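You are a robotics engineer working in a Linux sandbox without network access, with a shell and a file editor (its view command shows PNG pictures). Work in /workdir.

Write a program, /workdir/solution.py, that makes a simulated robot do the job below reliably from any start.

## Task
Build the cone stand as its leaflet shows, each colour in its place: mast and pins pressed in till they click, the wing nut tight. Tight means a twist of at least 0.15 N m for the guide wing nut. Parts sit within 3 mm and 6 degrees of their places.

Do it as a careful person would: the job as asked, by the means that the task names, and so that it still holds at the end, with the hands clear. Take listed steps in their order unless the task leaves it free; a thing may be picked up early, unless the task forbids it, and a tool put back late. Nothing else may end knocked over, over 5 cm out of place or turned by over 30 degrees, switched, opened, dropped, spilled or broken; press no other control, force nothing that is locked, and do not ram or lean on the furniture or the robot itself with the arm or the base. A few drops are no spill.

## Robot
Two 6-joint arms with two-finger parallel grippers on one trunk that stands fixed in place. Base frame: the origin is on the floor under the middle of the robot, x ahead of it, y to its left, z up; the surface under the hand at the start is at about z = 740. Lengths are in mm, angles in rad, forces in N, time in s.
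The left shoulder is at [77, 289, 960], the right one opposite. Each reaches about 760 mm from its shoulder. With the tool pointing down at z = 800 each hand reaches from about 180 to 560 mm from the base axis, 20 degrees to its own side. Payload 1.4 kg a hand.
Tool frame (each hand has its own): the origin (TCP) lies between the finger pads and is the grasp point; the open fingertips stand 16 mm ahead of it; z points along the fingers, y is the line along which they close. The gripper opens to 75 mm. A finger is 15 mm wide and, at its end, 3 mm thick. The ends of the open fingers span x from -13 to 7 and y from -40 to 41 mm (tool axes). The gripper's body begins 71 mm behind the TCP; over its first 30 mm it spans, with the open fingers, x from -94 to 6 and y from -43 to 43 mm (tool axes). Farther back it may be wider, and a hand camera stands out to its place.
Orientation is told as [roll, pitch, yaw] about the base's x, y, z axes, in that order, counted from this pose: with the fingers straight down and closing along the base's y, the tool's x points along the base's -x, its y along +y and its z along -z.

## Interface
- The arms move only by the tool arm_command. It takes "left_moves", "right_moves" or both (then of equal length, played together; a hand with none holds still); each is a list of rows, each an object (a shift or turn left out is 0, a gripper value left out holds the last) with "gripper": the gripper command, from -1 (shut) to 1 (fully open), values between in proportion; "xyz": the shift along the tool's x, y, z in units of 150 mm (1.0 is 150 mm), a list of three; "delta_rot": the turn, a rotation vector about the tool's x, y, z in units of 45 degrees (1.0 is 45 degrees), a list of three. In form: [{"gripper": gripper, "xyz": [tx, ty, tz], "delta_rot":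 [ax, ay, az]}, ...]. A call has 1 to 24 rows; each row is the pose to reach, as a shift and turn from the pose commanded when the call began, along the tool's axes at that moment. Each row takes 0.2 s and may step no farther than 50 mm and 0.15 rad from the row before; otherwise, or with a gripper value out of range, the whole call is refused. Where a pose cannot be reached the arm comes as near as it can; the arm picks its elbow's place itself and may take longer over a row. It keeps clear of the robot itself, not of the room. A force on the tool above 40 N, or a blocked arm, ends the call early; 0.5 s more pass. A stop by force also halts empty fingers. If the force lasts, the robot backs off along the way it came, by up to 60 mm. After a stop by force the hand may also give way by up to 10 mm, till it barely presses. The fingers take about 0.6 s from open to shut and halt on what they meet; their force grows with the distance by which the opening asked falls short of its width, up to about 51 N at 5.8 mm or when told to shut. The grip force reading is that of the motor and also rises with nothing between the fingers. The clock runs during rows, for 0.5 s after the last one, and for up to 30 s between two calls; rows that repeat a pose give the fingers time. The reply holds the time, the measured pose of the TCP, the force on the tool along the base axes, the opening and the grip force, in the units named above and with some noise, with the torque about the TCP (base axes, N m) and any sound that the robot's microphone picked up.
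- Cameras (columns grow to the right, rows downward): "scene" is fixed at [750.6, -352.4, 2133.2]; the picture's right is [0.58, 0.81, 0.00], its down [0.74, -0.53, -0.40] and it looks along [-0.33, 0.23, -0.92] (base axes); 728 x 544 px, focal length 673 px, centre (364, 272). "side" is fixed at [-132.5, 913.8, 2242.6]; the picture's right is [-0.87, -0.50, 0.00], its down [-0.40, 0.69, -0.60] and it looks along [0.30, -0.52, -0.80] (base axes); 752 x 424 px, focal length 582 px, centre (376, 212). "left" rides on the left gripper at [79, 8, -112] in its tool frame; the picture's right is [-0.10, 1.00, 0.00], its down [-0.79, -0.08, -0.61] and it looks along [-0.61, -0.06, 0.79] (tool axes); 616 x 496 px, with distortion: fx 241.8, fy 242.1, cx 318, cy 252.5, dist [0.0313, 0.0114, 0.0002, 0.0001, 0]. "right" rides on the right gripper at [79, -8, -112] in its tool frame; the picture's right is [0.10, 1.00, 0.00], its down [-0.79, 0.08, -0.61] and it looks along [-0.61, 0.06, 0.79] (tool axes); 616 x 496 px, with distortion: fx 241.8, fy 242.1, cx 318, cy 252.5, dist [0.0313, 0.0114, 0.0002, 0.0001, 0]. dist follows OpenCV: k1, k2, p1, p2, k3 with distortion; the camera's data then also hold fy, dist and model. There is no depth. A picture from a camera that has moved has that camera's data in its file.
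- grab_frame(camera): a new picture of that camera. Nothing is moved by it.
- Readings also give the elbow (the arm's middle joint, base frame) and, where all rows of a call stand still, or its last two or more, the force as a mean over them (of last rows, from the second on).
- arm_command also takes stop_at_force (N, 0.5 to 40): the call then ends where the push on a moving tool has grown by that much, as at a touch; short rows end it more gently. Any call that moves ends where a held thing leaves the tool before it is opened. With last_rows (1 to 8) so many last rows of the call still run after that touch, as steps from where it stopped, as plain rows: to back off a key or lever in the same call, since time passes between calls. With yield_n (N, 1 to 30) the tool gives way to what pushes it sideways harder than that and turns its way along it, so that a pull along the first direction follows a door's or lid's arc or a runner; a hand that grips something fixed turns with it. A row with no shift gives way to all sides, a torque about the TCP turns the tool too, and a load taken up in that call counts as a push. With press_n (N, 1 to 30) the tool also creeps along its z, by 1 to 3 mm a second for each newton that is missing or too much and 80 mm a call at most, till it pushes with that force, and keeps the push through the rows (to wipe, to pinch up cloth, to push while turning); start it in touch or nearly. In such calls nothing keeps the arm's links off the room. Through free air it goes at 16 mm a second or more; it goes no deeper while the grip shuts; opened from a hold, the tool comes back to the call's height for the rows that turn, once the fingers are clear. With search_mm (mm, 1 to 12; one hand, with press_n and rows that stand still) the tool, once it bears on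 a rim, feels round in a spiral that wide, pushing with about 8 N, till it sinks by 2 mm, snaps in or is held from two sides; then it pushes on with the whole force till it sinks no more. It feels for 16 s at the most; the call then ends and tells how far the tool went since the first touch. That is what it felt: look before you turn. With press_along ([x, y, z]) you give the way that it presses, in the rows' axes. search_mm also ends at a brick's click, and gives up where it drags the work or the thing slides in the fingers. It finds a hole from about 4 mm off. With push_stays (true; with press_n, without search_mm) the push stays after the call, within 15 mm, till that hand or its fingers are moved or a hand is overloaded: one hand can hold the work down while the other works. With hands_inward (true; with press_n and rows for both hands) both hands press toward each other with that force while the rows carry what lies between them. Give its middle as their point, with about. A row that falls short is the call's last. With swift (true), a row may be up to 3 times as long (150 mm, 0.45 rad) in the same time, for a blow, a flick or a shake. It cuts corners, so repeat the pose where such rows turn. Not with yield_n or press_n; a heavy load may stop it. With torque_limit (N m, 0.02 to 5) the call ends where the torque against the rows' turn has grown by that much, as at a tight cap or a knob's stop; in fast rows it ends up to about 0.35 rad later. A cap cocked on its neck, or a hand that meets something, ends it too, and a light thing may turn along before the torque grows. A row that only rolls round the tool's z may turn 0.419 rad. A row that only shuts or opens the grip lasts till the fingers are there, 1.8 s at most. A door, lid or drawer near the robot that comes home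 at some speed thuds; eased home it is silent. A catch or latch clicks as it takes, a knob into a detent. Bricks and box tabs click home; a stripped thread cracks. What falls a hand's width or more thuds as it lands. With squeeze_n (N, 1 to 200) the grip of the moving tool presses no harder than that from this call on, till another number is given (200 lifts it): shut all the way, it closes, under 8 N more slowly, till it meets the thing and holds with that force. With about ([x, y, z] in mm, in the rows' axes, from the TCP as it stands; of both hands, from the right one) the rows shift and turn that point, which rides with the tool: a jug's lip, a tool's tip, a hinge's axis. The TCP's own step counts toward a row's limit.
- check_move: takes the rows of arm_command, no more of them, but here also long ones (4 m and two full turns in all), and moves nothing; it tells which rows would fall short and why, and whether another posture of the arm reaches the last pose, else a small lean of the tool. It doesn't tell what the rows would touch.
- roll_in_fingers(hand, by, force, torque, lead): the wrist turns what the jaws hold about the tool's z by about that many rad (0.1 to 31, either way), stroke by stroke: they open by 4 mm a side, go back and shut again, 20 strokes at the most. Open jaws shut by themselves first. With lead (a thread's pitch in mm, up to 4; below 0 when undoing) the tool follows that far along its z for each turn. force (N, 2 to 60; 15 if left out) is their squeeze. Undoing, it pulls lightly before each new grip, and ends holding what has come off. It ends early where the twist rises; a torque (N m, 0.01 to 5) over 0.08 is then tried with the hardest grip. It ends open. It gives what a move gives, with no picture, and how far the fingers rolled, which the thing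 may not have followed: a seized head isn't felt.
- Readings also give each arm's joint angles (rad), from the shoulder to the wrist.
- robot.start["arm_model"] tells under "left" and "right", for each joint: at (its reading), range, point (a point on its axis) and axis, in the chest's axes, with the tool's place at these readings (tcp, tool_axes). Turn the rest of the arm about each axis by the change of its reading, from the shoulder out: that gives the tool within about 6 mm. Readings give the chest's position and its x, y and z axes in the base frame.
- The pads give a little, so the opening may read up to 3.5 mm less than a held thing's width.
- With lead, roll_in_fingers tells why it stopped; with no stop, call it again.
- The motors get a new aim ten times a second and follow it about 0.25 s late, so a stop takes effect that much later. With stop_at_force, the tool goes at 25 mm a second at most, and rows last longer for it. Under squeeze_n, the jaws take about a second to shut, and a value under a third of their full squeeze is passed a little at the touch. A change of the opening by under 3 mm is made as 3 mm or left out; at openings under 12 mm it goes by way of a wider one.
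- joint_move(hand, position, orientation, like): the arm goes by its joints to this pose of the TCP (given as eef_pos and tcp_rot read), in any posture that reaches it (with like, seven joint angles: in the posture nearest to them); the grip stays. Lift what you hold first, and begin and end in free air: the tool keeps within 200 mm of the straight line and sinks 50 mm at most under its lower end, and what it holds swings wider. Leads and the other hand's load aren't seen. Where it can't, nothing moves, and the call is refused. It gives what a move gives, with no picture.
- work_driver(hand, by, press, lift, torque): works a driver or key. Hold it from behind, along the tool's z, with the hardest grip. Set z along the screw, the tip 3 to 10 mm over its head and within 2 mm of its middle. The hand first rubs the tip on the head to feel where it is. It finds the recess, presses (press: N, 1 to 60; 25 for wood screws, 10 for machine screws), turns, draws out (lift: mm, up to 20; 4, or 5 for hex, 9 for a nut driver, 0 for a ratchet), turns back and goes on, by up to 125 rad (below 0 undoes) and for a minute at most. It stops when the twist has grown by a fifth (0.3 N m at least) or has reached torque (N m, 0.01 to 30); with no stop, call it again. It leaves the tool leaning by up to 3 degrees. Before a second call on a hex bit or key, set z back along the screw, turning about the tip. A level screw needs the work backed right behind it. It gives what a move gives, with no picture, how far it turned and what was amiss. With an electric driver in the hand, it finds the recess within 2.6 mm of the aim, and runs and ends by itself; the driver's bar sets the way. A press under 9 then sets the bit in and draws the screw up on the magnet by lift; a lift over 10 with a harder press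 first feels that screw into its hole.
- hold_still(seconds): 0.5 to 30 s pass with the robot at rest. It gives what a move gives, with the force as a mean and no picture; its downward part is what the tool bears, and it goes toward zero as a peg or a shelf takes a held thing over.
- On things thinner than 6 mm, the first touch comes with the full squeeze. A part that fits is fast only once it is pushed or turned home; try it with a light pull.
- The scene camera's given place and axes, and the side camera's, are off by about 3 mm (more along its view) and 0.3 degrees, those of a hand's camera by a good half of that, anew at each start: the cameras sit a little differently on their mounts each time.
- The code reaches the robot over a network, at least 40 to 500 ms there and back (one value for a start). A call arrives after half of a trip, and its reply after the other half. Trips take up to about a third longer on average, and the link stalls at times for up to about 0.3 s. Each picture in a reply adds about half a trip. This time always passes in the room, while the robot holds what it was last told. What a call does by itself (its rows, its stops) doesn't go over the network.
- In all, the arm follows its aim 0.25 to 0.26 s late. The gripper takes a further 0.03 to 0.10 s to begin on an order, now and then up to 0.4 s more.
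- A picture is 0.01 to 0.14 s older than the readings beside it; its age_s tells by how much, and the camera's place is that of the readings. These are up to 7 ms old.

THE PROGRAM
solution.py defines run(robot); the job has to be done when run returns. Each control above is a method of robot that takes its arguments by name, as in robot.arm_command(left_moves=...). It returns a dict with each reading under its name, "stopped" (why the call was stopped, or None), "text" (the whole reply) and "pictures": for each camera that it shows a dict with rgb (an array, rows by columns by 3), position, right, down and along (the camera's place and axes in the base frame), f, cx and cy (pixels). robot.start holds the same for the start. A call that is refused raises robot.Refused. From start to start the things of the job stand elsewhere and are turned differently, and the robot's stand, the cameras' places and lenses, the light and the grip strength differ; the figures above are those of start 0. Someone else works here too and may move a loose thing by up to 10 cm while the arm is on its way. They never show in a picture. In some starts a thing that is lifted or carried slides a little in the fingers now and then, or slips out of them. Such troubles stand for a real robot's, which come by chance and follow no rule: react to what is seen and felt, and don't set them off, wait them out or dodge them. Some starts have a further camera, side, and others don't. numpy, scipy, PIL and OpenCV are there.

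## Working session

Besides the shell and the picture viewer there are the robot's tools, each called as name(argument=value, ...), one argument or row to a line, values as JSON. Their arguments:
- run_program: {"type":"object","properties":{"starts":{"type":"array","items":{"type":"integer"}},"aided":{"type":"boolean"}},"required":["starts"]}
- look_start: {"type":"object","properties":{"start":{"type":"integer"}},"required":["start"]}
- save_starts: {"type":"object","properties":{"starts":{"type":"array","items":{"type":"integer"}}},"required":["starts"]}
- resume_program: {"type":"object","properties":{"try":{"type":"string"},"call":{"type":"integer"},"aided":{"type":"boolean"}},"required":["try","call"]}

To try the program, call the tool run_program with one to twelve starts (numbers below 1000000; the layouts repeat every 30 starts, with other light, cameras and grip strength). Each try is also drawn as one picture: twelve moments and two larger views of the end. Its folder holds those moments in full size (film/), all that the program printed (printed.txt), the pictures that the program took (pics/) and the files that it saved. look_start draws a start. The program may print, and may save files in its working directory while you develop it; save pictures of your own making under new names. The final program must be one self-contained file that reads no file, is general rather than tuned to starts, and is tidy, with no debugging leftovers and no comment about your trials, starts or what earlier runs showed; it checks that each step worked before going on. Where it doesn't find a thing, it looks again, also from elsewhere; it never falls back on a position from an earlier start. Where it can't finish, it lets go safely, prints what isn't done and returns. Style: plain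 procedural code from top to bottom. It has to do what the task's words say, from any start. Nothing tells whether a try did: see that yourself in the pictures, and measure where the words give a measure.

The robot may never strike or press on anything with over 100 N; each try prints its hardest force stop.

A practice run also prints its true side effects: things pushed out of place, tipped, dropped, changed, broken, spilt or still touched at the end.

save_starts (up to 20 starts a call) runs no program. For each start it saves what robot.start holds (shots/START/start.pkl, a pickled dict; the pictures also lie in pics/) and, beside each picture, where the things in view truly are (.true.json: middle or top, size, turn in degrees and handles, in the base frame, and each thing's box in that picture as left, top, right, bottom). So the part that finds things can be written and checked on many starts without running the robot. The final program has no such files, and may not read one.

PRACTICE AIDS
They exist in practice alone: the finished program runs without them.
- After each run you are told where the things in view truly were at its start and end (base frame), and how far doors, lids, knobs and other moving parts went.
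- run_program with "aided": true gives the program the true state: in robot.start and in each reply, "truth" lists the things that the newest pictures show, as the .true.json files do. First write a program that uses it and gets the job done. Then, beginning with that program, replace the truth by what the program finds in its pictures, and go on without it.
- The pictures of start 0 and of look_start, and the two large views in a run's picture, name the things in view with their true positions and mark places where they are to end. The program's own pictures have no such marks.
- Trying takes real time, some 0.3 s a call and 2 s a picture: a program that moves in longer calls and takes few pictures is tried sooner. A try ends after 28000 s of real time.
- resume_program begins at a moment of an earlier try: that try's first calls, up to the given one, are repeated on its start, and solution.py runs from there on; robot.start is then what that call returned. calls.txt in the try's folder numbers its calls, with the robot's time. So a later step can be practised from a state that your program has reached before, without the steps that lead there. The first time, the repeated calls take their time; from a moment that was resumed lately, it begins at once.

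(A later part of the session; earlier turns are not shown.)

```bash
cd /workdir && wc -l src/*.py && cat dev/x8.py && cat dev/lib2.py
```

```text
  160 src/a_geometry.py
  235 src/b_shapes.py
  718 src/c_vision.py
  261 src/d_motion.py
  107 src/e_survey.py
  124 src/f_grasp.py
  181 src/g_job.py
 1786 total
def rel(name,seat,thing): log(name,'rel',show(inverse(seat_pose(seat))@pose(thing)),sig(thing,seat.parent))
def get(thing,seat):
    how=HANDLING[thing.kind]; arm=take(thing,seat); return arm,turned_seat(arm,seat,how.seats,(how.entry/2,how.entry+12))
def do(thing,seat,enough=3):
    arm,seat=get(thing,seat); hover(arm,seat,HANDLING[thing.kind].entry); checkpoint('above '+thing.kind)
    lower(arm,seat,enough)
    if thing.kind in('mast','pin'): log('CLICK',press_home(arm))
    let_go(arm,seat.parent); rel('left',seat,thing); loosen(thing,doubt((1,1,2),1)); review(photograph(arm.hand)); rel('seen',seat,thing); checkpoint(thing.kind)
def body(robot):
    mast,=known('mast'); nut,=known('nut')
    seat=Record(parent=mast,local=shift(z=MAST_LENGTH+14))
    arm,seat=get(nut,seat); hover(arm,seat,8); checkpoint('above nut')
    sink(arm,seat,(0,0),3); watch(arm); rel('watch',seat,nut)
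    yaws=np.arange(-180,181,10); tools=seat_pose(seat)@turn(Z,yaws*DEG)@shift(z=5)@inverse(nut.local); log('range',yaws[reach_room(arm,tools)>0.02])
def rel(name,seat,thing): log(name,'rel',show(inverse(seat_pose(seat))@pose(thing)),sig(thing,seat.parent))
def get(thing,seat):
    how=HANDLING[thing.kind]; arm=take(thing,seat); return arm,turned_seat(arm,seat,how.seats,(how.entry/2,how.entry+12))
def do(thing,seat,enough=3):
    arm,seat=get(thing,seat); hover(arm,seat,HANDLING[thing.kind].entry); checkpoint('above '+thing.kind)
    lower(arm,seat,enough)
    if thing.kind in('mast','pin'): log('CLICK',press_home(arm))
    let_go(arm,seat.parent); rel('left',seat,thing); loosen(thing,doubt((1,1,2),1)); review(photograph(arm.hand)); rel('seen',seat,thing); checkpoint(thing.kind)
```

```bash
cd /workdir && cat src/a_geometry.py src/b_shapes.py
```

```text
"""Builds the cone stand: mast, collar, pins, dishes, pads, holders, cones, guide, washer and wing nut.

Every part has a small model of its edges. Pictures are fitted to these models in one filter, which also learns
how far each arm truly lies from its readings. Lengths are in mm, angles in rad, poses are 4 x 4 matrices.
"""
import cv2
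import numpy as np
from scipy.sparse.csgraph import dijkstra
from scipy.spatial.transform import Rotation

X, Y, Z = 0, 1, 2
DEG = np.pi / 180
TABLE = 740.0
SIDE = {'left': 1.0, 'right': -1.0}
SHOULDER = {'left': (60.0, 300.0, 960.0), 'right': (60.0, -300.0, 960.0)}
OTHER = {'left': 'right', 'right': 'left'}
JOINT_LOW = np.array([-2.583, -1.535, 0.035, -1.535, 0.035, -2.059])
JOINT_HIGH = np.array([3.019, 2.059, 3.054, 1.535, 3.106, 2.059])


class Record:
    """A bundle of named values."""

    def __init__(self, **fields):
        self.__dict__.update(fields)


class Trouble(Exception):
    """A step did not work out."""


world = Record()


# ---------------------------------------------------------------- poses and arm kinematics

def unit(v):
    return v / np.maximum(np.linalg.norm(v, axis=-1, keepdims=True), 1e-9)


def shift(x=0.0, y=0.0, z=0.0):
    x, y, z = np.broadcast_arrays(x, y, z)
    T = np.zeros(x.shape + (4, 4)) + np.eye(4)
    T[..., X, 3], T[..., Y, 3], T[..., Z, 3] = x, y, z
    return T


def turn(axis, angle):
    i, j = (axis + 1) % 3, (axis + 2) % 3
    T = np.zeros(np.shape(angle) + (4, 4)) + np.eye(4)
    T[..., i, i] = T[..., j, j] = np.cos(angle)
    T[..., j, i] = np.sin(angle)
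    T[..., i, j] = -np.sin(angle)
    return T


def inverse(T):
    out = np.zeros(T.shape)
    out[..., :3, :3] = np.swapaxes(T[..., :3, :3], -1, -2)
    out[..., :3, 3] = -(out[..., :3, :3] @ T[..., :3, 3:])[..., 0]
    out[..., 3, 3] = 1
    return out


def apply(T, points):
    """Points (n x 3) moved by one pose or by each of many."""
    return points @ np.swapaxes(T[..., :3, :3], -1, -2) + T[..., None, :3, 3]


def step_pose(step):
    """The pose for a shift and a rotation vector."""
    T = shift(step[..., 0], step[..., 1], step[..., 2])
    T[..., :3, :3] = Rotation.from_rotvec(step[..., 3:]).as_matrix()
    return T


def pose_step(T):
    return np.concatenate([T[..., :3, 3], Rotation.from_matrix(T[..., :3, :3]).as_rotvec()], -1)


def blend(A, B, shares):
    """Poses on the straight way from A to B."""
    return A @ step_pose(np.multiply.outer(shares, pose_step(inverse(A) @ B)))


def carry_over(T):
    """Turns a small step of a frame into the step of a frame that sits at T in it."""
    R = T[:3, :3].T
    return np.block([[R, R @ np.cross(T[:3, 3], np.eye(3))], [np.zeros((3, 3)), R]])


def tool_pose(place, yaw=0.0, pitch=0.0):
    """Fingers down, pitched forward and then turned about the vertical."""
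    return shift(*place) @ turn(Z, yaw) @ turn(Y, np.pi - pitch)


def links(hand, q, shoulder=np.eye(4)):
    """The frames of the six links and of the tool."""
    s = SIDE[hand]
    frames = [shoulder @ turn(Z, -s * q[..., 0])]
    for offset, axis, angle in (((20, 0, 0), Y, q[..., 1]), ((0, 0, 264), Y, q[..., 2]), ((-60, 0, 245), Y, q[..., 3]),
                                ((0, 0, 74), X, -s * q[..., 4]), ((0, 0, 0), Y, q[..., 5]),
                                ((44, -s * 166.3, 0), X, s * np.pi / 2)):
        T = turn(axis, angle)
        T[..., :3, 3] = offset
        frames.append(frames[-1] @ T)
    return frames


def solve_joints(hand, T):
    """Joint angles for tool poses given in the shoulder's frame, NaN where the arm is too short."""
    s = SIDE[hand]
    wrist = T[..., :3, 3] - 166.3 * T[..., :3, Z] - 44 * T[..., :3, X]
    yaw = np.arctan2(wrist[..., Y], wrist[..., X])
    R = turn(Z, -yaw) @ T
    bend = np.arccos(np.clip(-s * R[..., Y, Z], -1, 1))
    pitch = np.arctan2(R[..., X, Z], R[..., Z, Z])
    R = turn(X, s * bend) @ turn(Y, -pitch) @ R
    out = np.hypot(wrist[..., X], wrist[..., Y]) - 20 - 74 * np.sin(pitch)
    up = wrist[..., Z] - 74 * np.cos(pitch)
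    forearm = np.hypot(60, 245)
    cosine = (out ** 2 + up ** 2 - 264 ** 2 - forearm ** 2) / (2 * 264 * forearm)
    fold = np.arccos(np.where(abs(cosine) <= 1, cosine, np.nan))
    shoulder = np.arctan2(out, up) - np.arctan2(forearm * np.sin(fold), 264 + forearm * cosine)
    elbow = fold + np.arctan2(60, 245)
    tilt = (pitch - shoulder - elbow + np.pi) % (2 * np.pi) - np.pi
    return np.stack([-s * yaw, shoulder, elbow, tilt, bend, np.arctan2(-R[..., Z, X], R[..., X, X])], -1)


def joint_room(q):
    """How far the joints stay from their limits and the arm from being stretched out."""
    room = np.minimum(np.minimum(q - JOINT_LOW, JOINT_HIGH - q).min(-1), 0.4 * (q[..., 2] - 0.35))
    return np.nan_to_num(room, nan=-1.0)


def joint_axes(hand, frames):
    axes = ((0, 0, -SIDE[hand]), (0, 1, 0), (0, 1, 0), (0, 1, 0), (-SIDE[hand], 0, 0), (0, 1, 0))
    return np.stack([T[..., :3, :3] @ axis for T, axis in zip(frames, axes)], -2)


def jacobian(hand, q):
    """The tool's shift and turn, in the shoulder's axes, per radian of each joint."""
    frames = links(hand, q)
    axes = joint_axes(hand, frames)
    levers = frames[6][:3, 3] - np.array([T[:3, 3] for T in frames[:6]])
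    return np.vstack([np.cross(axes, levers).T, axes.T])


def weight_torques(hand, q):
    """The torque of the arm's own weight on each joint, in N m."""
    frames = links(hand, q)
    axes = joint_axes(hand, frames)
    torques = np.zeros(q.shape)
    for link, mass, centre in ((1, 1.4, (0, 0, 132)), (2, 1.0, (-55, 0, 120)), (3, 0.45, (0, 0, 60)), (4, 0.4, (0, 0, 0)),
                               (6, 0.65, (-42, 0, -85))):
        place = frames[link][..., :3, :3] @ centre + frames[link][..., :3, 3]
        for j in range(1, min(link + 1, 6)):
            lever = place - frames[j][..., :3, 3]
            torques[..., j] += 9.8e-3 * mass * (axes[..., j, Y] * lever[..., X] - axes[..., j, X] * lever[..., Y])
    return torques


# ---------------------------------------------------------------- shapes
# An edge sample is (point, step along the edge, normal of one face, normal of the other face).
# A solid is convex: rows of (outward normal, offset), with its corner points beside it.

def line(a, b, normal, other_normal):
    count = int(np.clip(np.linalg.norm(b - a) / 1.5, 3, 50))
    points = a + np.outer((np.arange(count) + 0.5) / count, b - a)
    return np.hstack([points, np.tile(np.r_[(b - a) / count, normal, other_normal], (count, 1))])


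def round_about(count):
    angles = np.arange(count) * 2 * np.pi / count
    return np.c_[np.cos(angles), np.sin(angles), 0 * angles]


def circle(radius, z, facing, outward, slope=0.0):
    out = round_about(int(np.clip(4 * radius, 16, 72)))
    along = np.cross((0, 0, 1), out) * 2 * np.pi * radius / len(out)
    return np.hstack([radius * out + (0, 0, z), along, 0 * out + (0, 0, facing), unit(outward * out + (0, 0, slope))])


def piece(edges=(), solids=(), cones=(), paint=()):
    """Paint is a list of (colour, points on the surface with their normals)."""
    return Record(edges=list(edges), solids=list(solids), cones=list(cones), paint=list(paint))


def prism(outline, y0, y1, colour, hidden=()):
    """An anticlockwise convex outline in (x, z), drawn out along y. Sides listed as hidden have no edges."""
    corners = np.insert(np.array(outline, float), 1, 0, axis=1)
    following = np.roll(corners, -1, 0)
    normals = unit(np.cross((0, 1, 0), following - corners))
    near, far, across = np.array([0, y0, 0.0]), np.array([0, y1, 0.0]), np.array([0, 1.0, 0])
    edges, spots = [], []
    for i, (a, b) in enumerate(zip(corners, following)):
        if i in hidden:
            continue
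        edges += [line(a + near, b + near, normals[i], -across), line(a + far, b + far, normals[i], across)]
        if (i - 1) % len(corners) not in hidden:
            edges.append(line(a + near, a + far, normals[i], normals[i - 1]))
        for u in shares(np.linalg.norm(b - a)):
            spots += [np.r_[a + u * (b - a) + near + v * (far - near), normals[i]] for v in shares(y1 - y0)]
        for u in shares(np.linalg.norm(b - a)):
            inner = 0.6 * (a + u * (b - a)) + 0.4 * corners.mean(0)
            spots += [np.r_[inner + near, -across], np.r_[inner + far, across]]
    planes = np.vstack([np.c_[normals, np.sum(normals * corners, 1)], [0, 1, 0, y1], [0, -1, 0, -y0]])
    return piece(edges, [(planes, np.vstack([corners + near, corners + far]))], paint=[(colour, np.array(spots))])


def shares(length):
    count = int(np.clip(np.sqrt(length / 3), 1, 8))
    return (np.arange(count) + 0.5) / count


def box(x, y, z, colour, hidden=()):
    """Its sides count 0 to 3: bottom, +x, top, -x."""
    return prism([(x[0], z[0]), (x[1], z[0]), (x[1], z[1]), (x[0], z[1])], y[0], y[1], colour, hidden)


def cone(z0, r0, z1, r1, colour, bore=0.0, rims=(-1, 1)):
    slope = (r0 - r1) / (z1 - z0)
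    out = round_about(12)
    normals = unit(out + (0, 0, slope))
    planes = np.vstack([np.c_[normals, np.sum(normals * (0.98 * r0 * out + (0, 0, z0)), 1)], [0, 0, 1, z1], [0, 0, -1, -z0]])
    ends = [(z, r, facing) for z, r, facing in ((z0, r0, -1), (z1, r1, 1)) if facing in rims]
    spots = [np.c_[(r0 + u * (r1 - r0)) * out + (0, 0, z0 + u * (z1 - z0)), normals] for u in shares(z1 - z0)]
    spots += [np.c_[(bore + u * (r - bore)) * out + (0, 0, z), 0 * out + (0, 0, facing)]
              for z, r, facing in ends if r - bore > 2 for u in shares(r - bore)]
    return piece([circle(r, z, facing, 1, slope) for z, r, facing in ends],
                 [(planes, np.vstack([r0 * out + (0, 0, z0), r1 * out + (0, 0, z1)]))], [(z0, r0, z1, r1)],
                 [(colour, np.vstack(spots))])


def round_hole(radius, z, facing=1):
    return piece([circle(radius, z, facing, 0, facing)])


def square_hole(half, z, facing=1):
    corners = np.array([(half, half, z), (-half, half, z), (-half, -half, z), (half, -half, z)])
    return piece([line(corners[i - 1], corners[i], (0, 0, facing), (0, 0, facing)) for i in range(4)])


def moved(T, part):
    R = T[:3, :3].T
    edges = [np.hstack([apply(T, e[:, :3]), e[:, 3:6] @ R, e[:, 6:9] @ R, e[:, 9:] @ R]) for e in part.edges]
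    solids = [(np.c_[p[:, :3] @ R, p[:, 3] + p[:, :3] @ R @ T[:3, 3]], apply(T, c)) for p, c in part.solids]
    return piece(edges, solids, paint=[(colour, np.c_[apply(T, s[:, :3]), s[:, 3:] @ R]) for colour, s in part.paint])


def bulk(part):
    """The part only as something that is in the way."""
    return piece(solids=part.solids)


def model(*parts, rests=(np.eye(4),), repeats=1, deck=None):
    """Rests are the ways it can lie; it looks the same so many times in a turn (0: always); things may lie on its deck."""
    solids = [solid for part in parts for solid in part.solids]
    corners = np.vstack([c for _, c in solids])
    paint = {}
    for colour, spots in (entry for part in parts for entry in part.paint):
        buried = np.any([(spots[:, :3] @ p[:, :3].T - p[:, 3] + spots[:, 3:] @ p[:, :3].T * 0.3).max(1) < 0 for p, _ in solids], 0)
        paint[colour] = np.vstack([paint.get(colour, np.zeros((0, 6))), spots[~buried]])
    edges = np.vstack([np.zeros((0, 12))] + [e for part in parts for e in part.edges])
    cones = np.array([c for part in parts for c in part.cones]).reshape(-1, 4)
    skin = [corners, edges[::3, :3]]
    skin += [(r0 + u * (r1 - r0)) * round_about(8) + (0, 0, z0 + u * (z1 - z0))
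             for z0, r0, z1, r1 in cones for u in np.arange(8, z1 - z0, 8) / (z1 - z0)]
    skin = np.vstack(skin)
    skin = skin[np.sort(np.unique(np.round(skin / 5), axis=0, return_index=True)[1])]
    middle = (corners.min(0) + corners.max(0)) / 2
    return Record(edges=edges, cones=cones, paint=paint, solids=solids, skin=skin, middle=middle,
                  planes=np.vstack([p for p, _ in solids]), firsts=np.cumsum([0] + [len(p) for p, _ in solids[:-1]]),
                  radius=np.linalg.norm(corners - middle, axis=1).max(), rests=rests, repeats=repeats, deck=deck)


PIN_PLACES = (95.0, 0.0, -95.0)
CONE_COLOURS = ('gold', 'blue', 'white')
SOCKET = (75.0, 0.0, 45.0)
MAST_LENGTH = 215.0
TENON_TOP = MAST_LENGTH + 11.7
STUD_TOP = TENON_TOP + 9.5
PIN_TOP = 86.0
UPRIGHT, UPSIDE_DOWN, LYING = np.eye(4), turn(X, np.pi), turn(X, np.pi / 2)
WING = [(5.5, 1.8), (17.4, 8.2), (17.3, 17.0), (14.0, 18.4), (10.0, 16.5), (5.5, 4.0)]
FINGER_BACK = [(6, 3.3, 15.5), (6, 7.3, -11), (6, 21.0, -45)]
FINGER_EDGE = [(-3, 0.3, 15.5), (-22, 1.0, -4), (-45, 2.0, -28)]


def spool(colour):
    return model(cone(10, 31.3, 107, 21.6, colour, bore=16), cone(107, 15, 115, 14.7, 'cream', bore=13, rims=(1,)),
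                 round_hole(12.3, 115), bulk(cone(0, 27, 10, 27, 'cream')), rests=(UPRIGHT, turn(X, 95.7 * DEG)), repeats=0)


def bands(colour, heights):
    """Spots of paint round the mast, which tell where it ends."""
    return piece(paint=[(colour, np.vstack([np.c_[5 * round_about(4) + (0, 0, z), round_about(4)] for z in heights]))])


def halo(half_x, half_y, z):
    """Spots round a metal part that are not of it, so that the edge of something larger is not taken for it."""
    ring = round_about(16) * (half_x, half_y, 0) + (0, 0, z)
    return piece(paint=[('not steel', np.vstack([np.c_[ring, 0 * ring + (0, 0, facing)] for facing in (1, -1)]))])


def finger():
    edges = [line(np.array(a, float), np.array(b, float), (1, 0, 0), (0, 0, -1))
             for track in (FINGER_BACK, FINGER_EDGE, [FINGER_BACK[0], FINGER_EDGE[0]]) for a, b in zip(track, track[1:])]
    return model(piece(edges), bulk(box((0, 1), (2, 3), (0, 1), 'black')))


def table():
    """Counted from its near left corner."""
    corner, up = np.zeros(3), (0, 0, 1)
    spots = [(u, -9, 0, *up) for u in np.arange(20, 800, 40)] + [(9, -u, 0, *up) for u in np.arange(20, 800, 40)]
    return model(piece([line(corner, np.array(end), up, up) for end in ((830.0, 0, 0), (0, -830.0, 0))], paint=[('table', np.array(spots))]),
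                 bulk(box((0, 830), (-1300, 0), (-30, 0), 'table')))


MODELS = {
    'table': table(),
    'leaflet': model(prism([(0, 0), (3, -2), (161, 256), (158, 258)], -205, 205, 'paper'),
                     bulk(prism([(0, 0), (190, 0), (150, 240)], -205, 205, 'paper'))),
    'board': model(box((-150, 150), (-105, 105), (0, 8), 'wood'), box((120, 150), (-100, 100), (8, 22), 'wood', hidden=(0,)),
                   *[bulk(moved(shift(-30, y), cone(8, 8, 23, 8, 'wood'))) for y in (-72, 0, 72)],
                   bulk(moved(shift(-110), cone(8, 4, 22, 3, 'wood'))), deck=(150, 105, 8)),
    'rack': model(*[box((-57, 57), (y - 5, y + 5), (0, 12), 'wood') for y in (-75, 0, 75)],
                  *[box((37, 49), y, (0, 12), 'wood') for y in ((-70, -5), (5, 70))], deck=(57, 80, 12)),
    'base': model(box((-40, 40), (-145, 145), (0, 20), 'base'), box((40, 100), (-40, 40), (0, 10), 'base', hidden=(3,)),
                  box((63, 87), (-12, 12), (10, 45), 'base'), moved(shift(75), square_hole(5.2, 45)),
                  *[moved(shift(0, y), round_hole(3.1, 20)) for y in PIN_PLACES], deck=(40, 145, 20)),
    'mast': model(box((-4.95, 4.95), (-4.95, 4.95), (0, MAST_LENGTH), 'cream'),
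                  box((-3.4, 3.4), (-3.4, 3.4), (MAST_LENGTH, TENON_TOP), 'steel', hidden=(0,)),
                  cone(TENON_TOP, 2.4, STUD_TOP, 2.4, 'steel', rims=(1,)),
                  bands('cream', (2, 5, MAST_LENGTH - 5, MAST_LENGTH - 2)),
                  bands('not cream', (-5, -2, MAST_LENGTH + 2, MAST_LENGTH + 5)), rests=(LYING,), repeats=4),
    'collar': model(box((-13, 13), (-13, 13), (0, 14), 'black'), square_hole(5.5, 14), square_hole(5.5, 0, -1),
                    rests=(UPRIGHT, LYING), repeats=4),
    'pin': model(cone(0, 9, 8, 9, 'steel', bore=3), cone(8, 2.9, PIN_TOP - 1, 2.9, 'steel', rims=(1,)),
                 bulk(cone(-12, 2.9, 0, 2.9, 'steel')), rests=(turn(X, 94 * DEG),), repeats=0),
    'dish': model(round_hole(43, 9), cone(4, 8.7, 16, 8.7, 'cream', bore=3.2, rims=(1,)), round_hole(3.2, 16),
                  piece(paint=cone(0, 36, 4, 36, 'cream', bore=9).paint), bulk(cone(0, 36, 4, 39, 'cream')),
                  *[bulk(moved(turn(Z, a), box((37, 42), (-17, 17), (4, 9), 'cream'))) for a in np.arange(8) * np.pi / 4],
                  rests=(UPRIGHT, turn(X, 170 * DEG)), repeats=0),
    'pad': model(cone(0, 27.7, 6, 27.7, 'red', bore=9.85), round_hole(9.85, 6), round_hole(9.85, 0, -1), repeats=0),
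    'holder': model(cone(0, 22.2, 50, 16, 'green', bore=3.4), round_hole(3.4, 50), round_hole(3.4, 0, -1),
                    rests=(UPRIGHT, turn(X, 97 * DEG), UPSIDE_DOWN), repeats=0),
    'gold': spool('gold'), 'blue': spool('blue'), 'white': spool('white'),
    'guide': model(box((-82, -68), (-108, 108), (0, 8), 'cream'), box((-68, -10), (-6, 6), (0, 8), 'cream', hidden=(1, 3)),
                   box((-10, 10), (-10, 10), (0, 12), 'cream'), square_hole(3.65, 12), square_hole(3.65, 0, -1),
                   *[moved(shift(-75, y), round_hole(4.7, 8)) for y in PIN_PLACES]),
    'washer': model(cone(0, 9, 2, 9, 'brass', bore=3, rims=(1,)), round_hole(3, 2), repeats=0),
    'nut': model(cone(0, 7.1, 8.2, 7.1, 'steel', bore=3.1), round_hole(3.1, 0, -1), round_hole(3.1, 8.2),
                 *[moved(turn(Z, a), prism(WING, -2.25, 2.25, 'steel', hidden=(5,))) for a in (0, np.pi)],
                 halo(23, 15, 0), moved(shift(z=10) @ LYING, halo(24, 17, 0)), rests=(LYING, UPRIGHT, turn(X, 115 * DEG), UPSIDE_DOWN), repeats=2),
    'finger': finger(),
    'trunk': model(bulk(box((-80, 160), (-427, 427), (795, 856), 'black')), bulk(box((-90, -5), (-42, 42), (850, 1900), 'black'))),
    'neighbours': model(bulk(box((20, 900), (12, 400), (0, 295), 'paper'))),
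}


# ---------------------------------------------------------------- the arms as balls (x, y, z, radius)

def row_of_balls(a, b, radius, count):
    return np.c_[np.linspace(a, b, count), np.full(count, radius)]


def finger_balls():
    rows = []
    for z, radius in ((14.3, 1.7), (10, 2), (5, 2.4), (-1, 2.8), (-8, 3.3), (-16, 4.3), (-26, 6), (-38, 8), (-52, 10)):
        far = np.interp(z, (-48, -40, -28, 16), (-90, -60, -45, -3)) + radius
        y = np.interp(z, (-48, -11, 16), (22.5, 7.4, 3.4)) - radius
        rows.append(row_of_balls((6 - radius, y, z), (far, y, z), radius, int(np.ceil((6 - far) / (2.4 * radius)))))
    return np.vstack(rows)


FINGER_BALLS = finger_balls()
HAND_BALLS = np.vstack([row_of_balls((-82, y, -75), (-6, y, -75), 14, 5) for y in (-30, -10, 10, 30)]
                       + [row_of_balls((-44, 0, -105), (-44, 0, -185), 34, 4), [(-84, 0, -98, 22)],
                          row_of_balls((-5, -4, -122), (62, -7, -122), 8, 7), row_of_balls((82, -18, -122), (82, 2, -122), 17, 3)])
LINK_BALLS = {1: row_of_balls((0, 0, 60), (0, 0, 264), 44, 5),
              2: np.vstack([[(-30, 0, 10, 52)], row_of_balls((-60, 0, 50), (-60, 0, 200), 44, 4), [(-60, 0, 245, 52)]]),
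              3: np.array([(-35, 0, 35, 42), (-55, 0, 74, 38), (-82, 0, 74, 38)], float)}


def hand_balls(hand, opening):
    """The fingers, then the rest of the hand, in the tool's frame."""
    one = FINGER_BALLS + (0, opening / 2, 0, 0)
    return np.vstack([one, one * (1, -1, 1, 1), HAND_BALLS * (1, -SIDE[hand], 1, 1)])


def arm_balls(frames):
    """Centres and radii of the balls that stand for the links."""
    return (np.concatenate([apply(frames[link], balls[:, :3]) for link, balls in LINK_BALLS.items()], -2),
            np.concatenate([balls[:, 3] for balls in LINK_BALLS.values()]))
```

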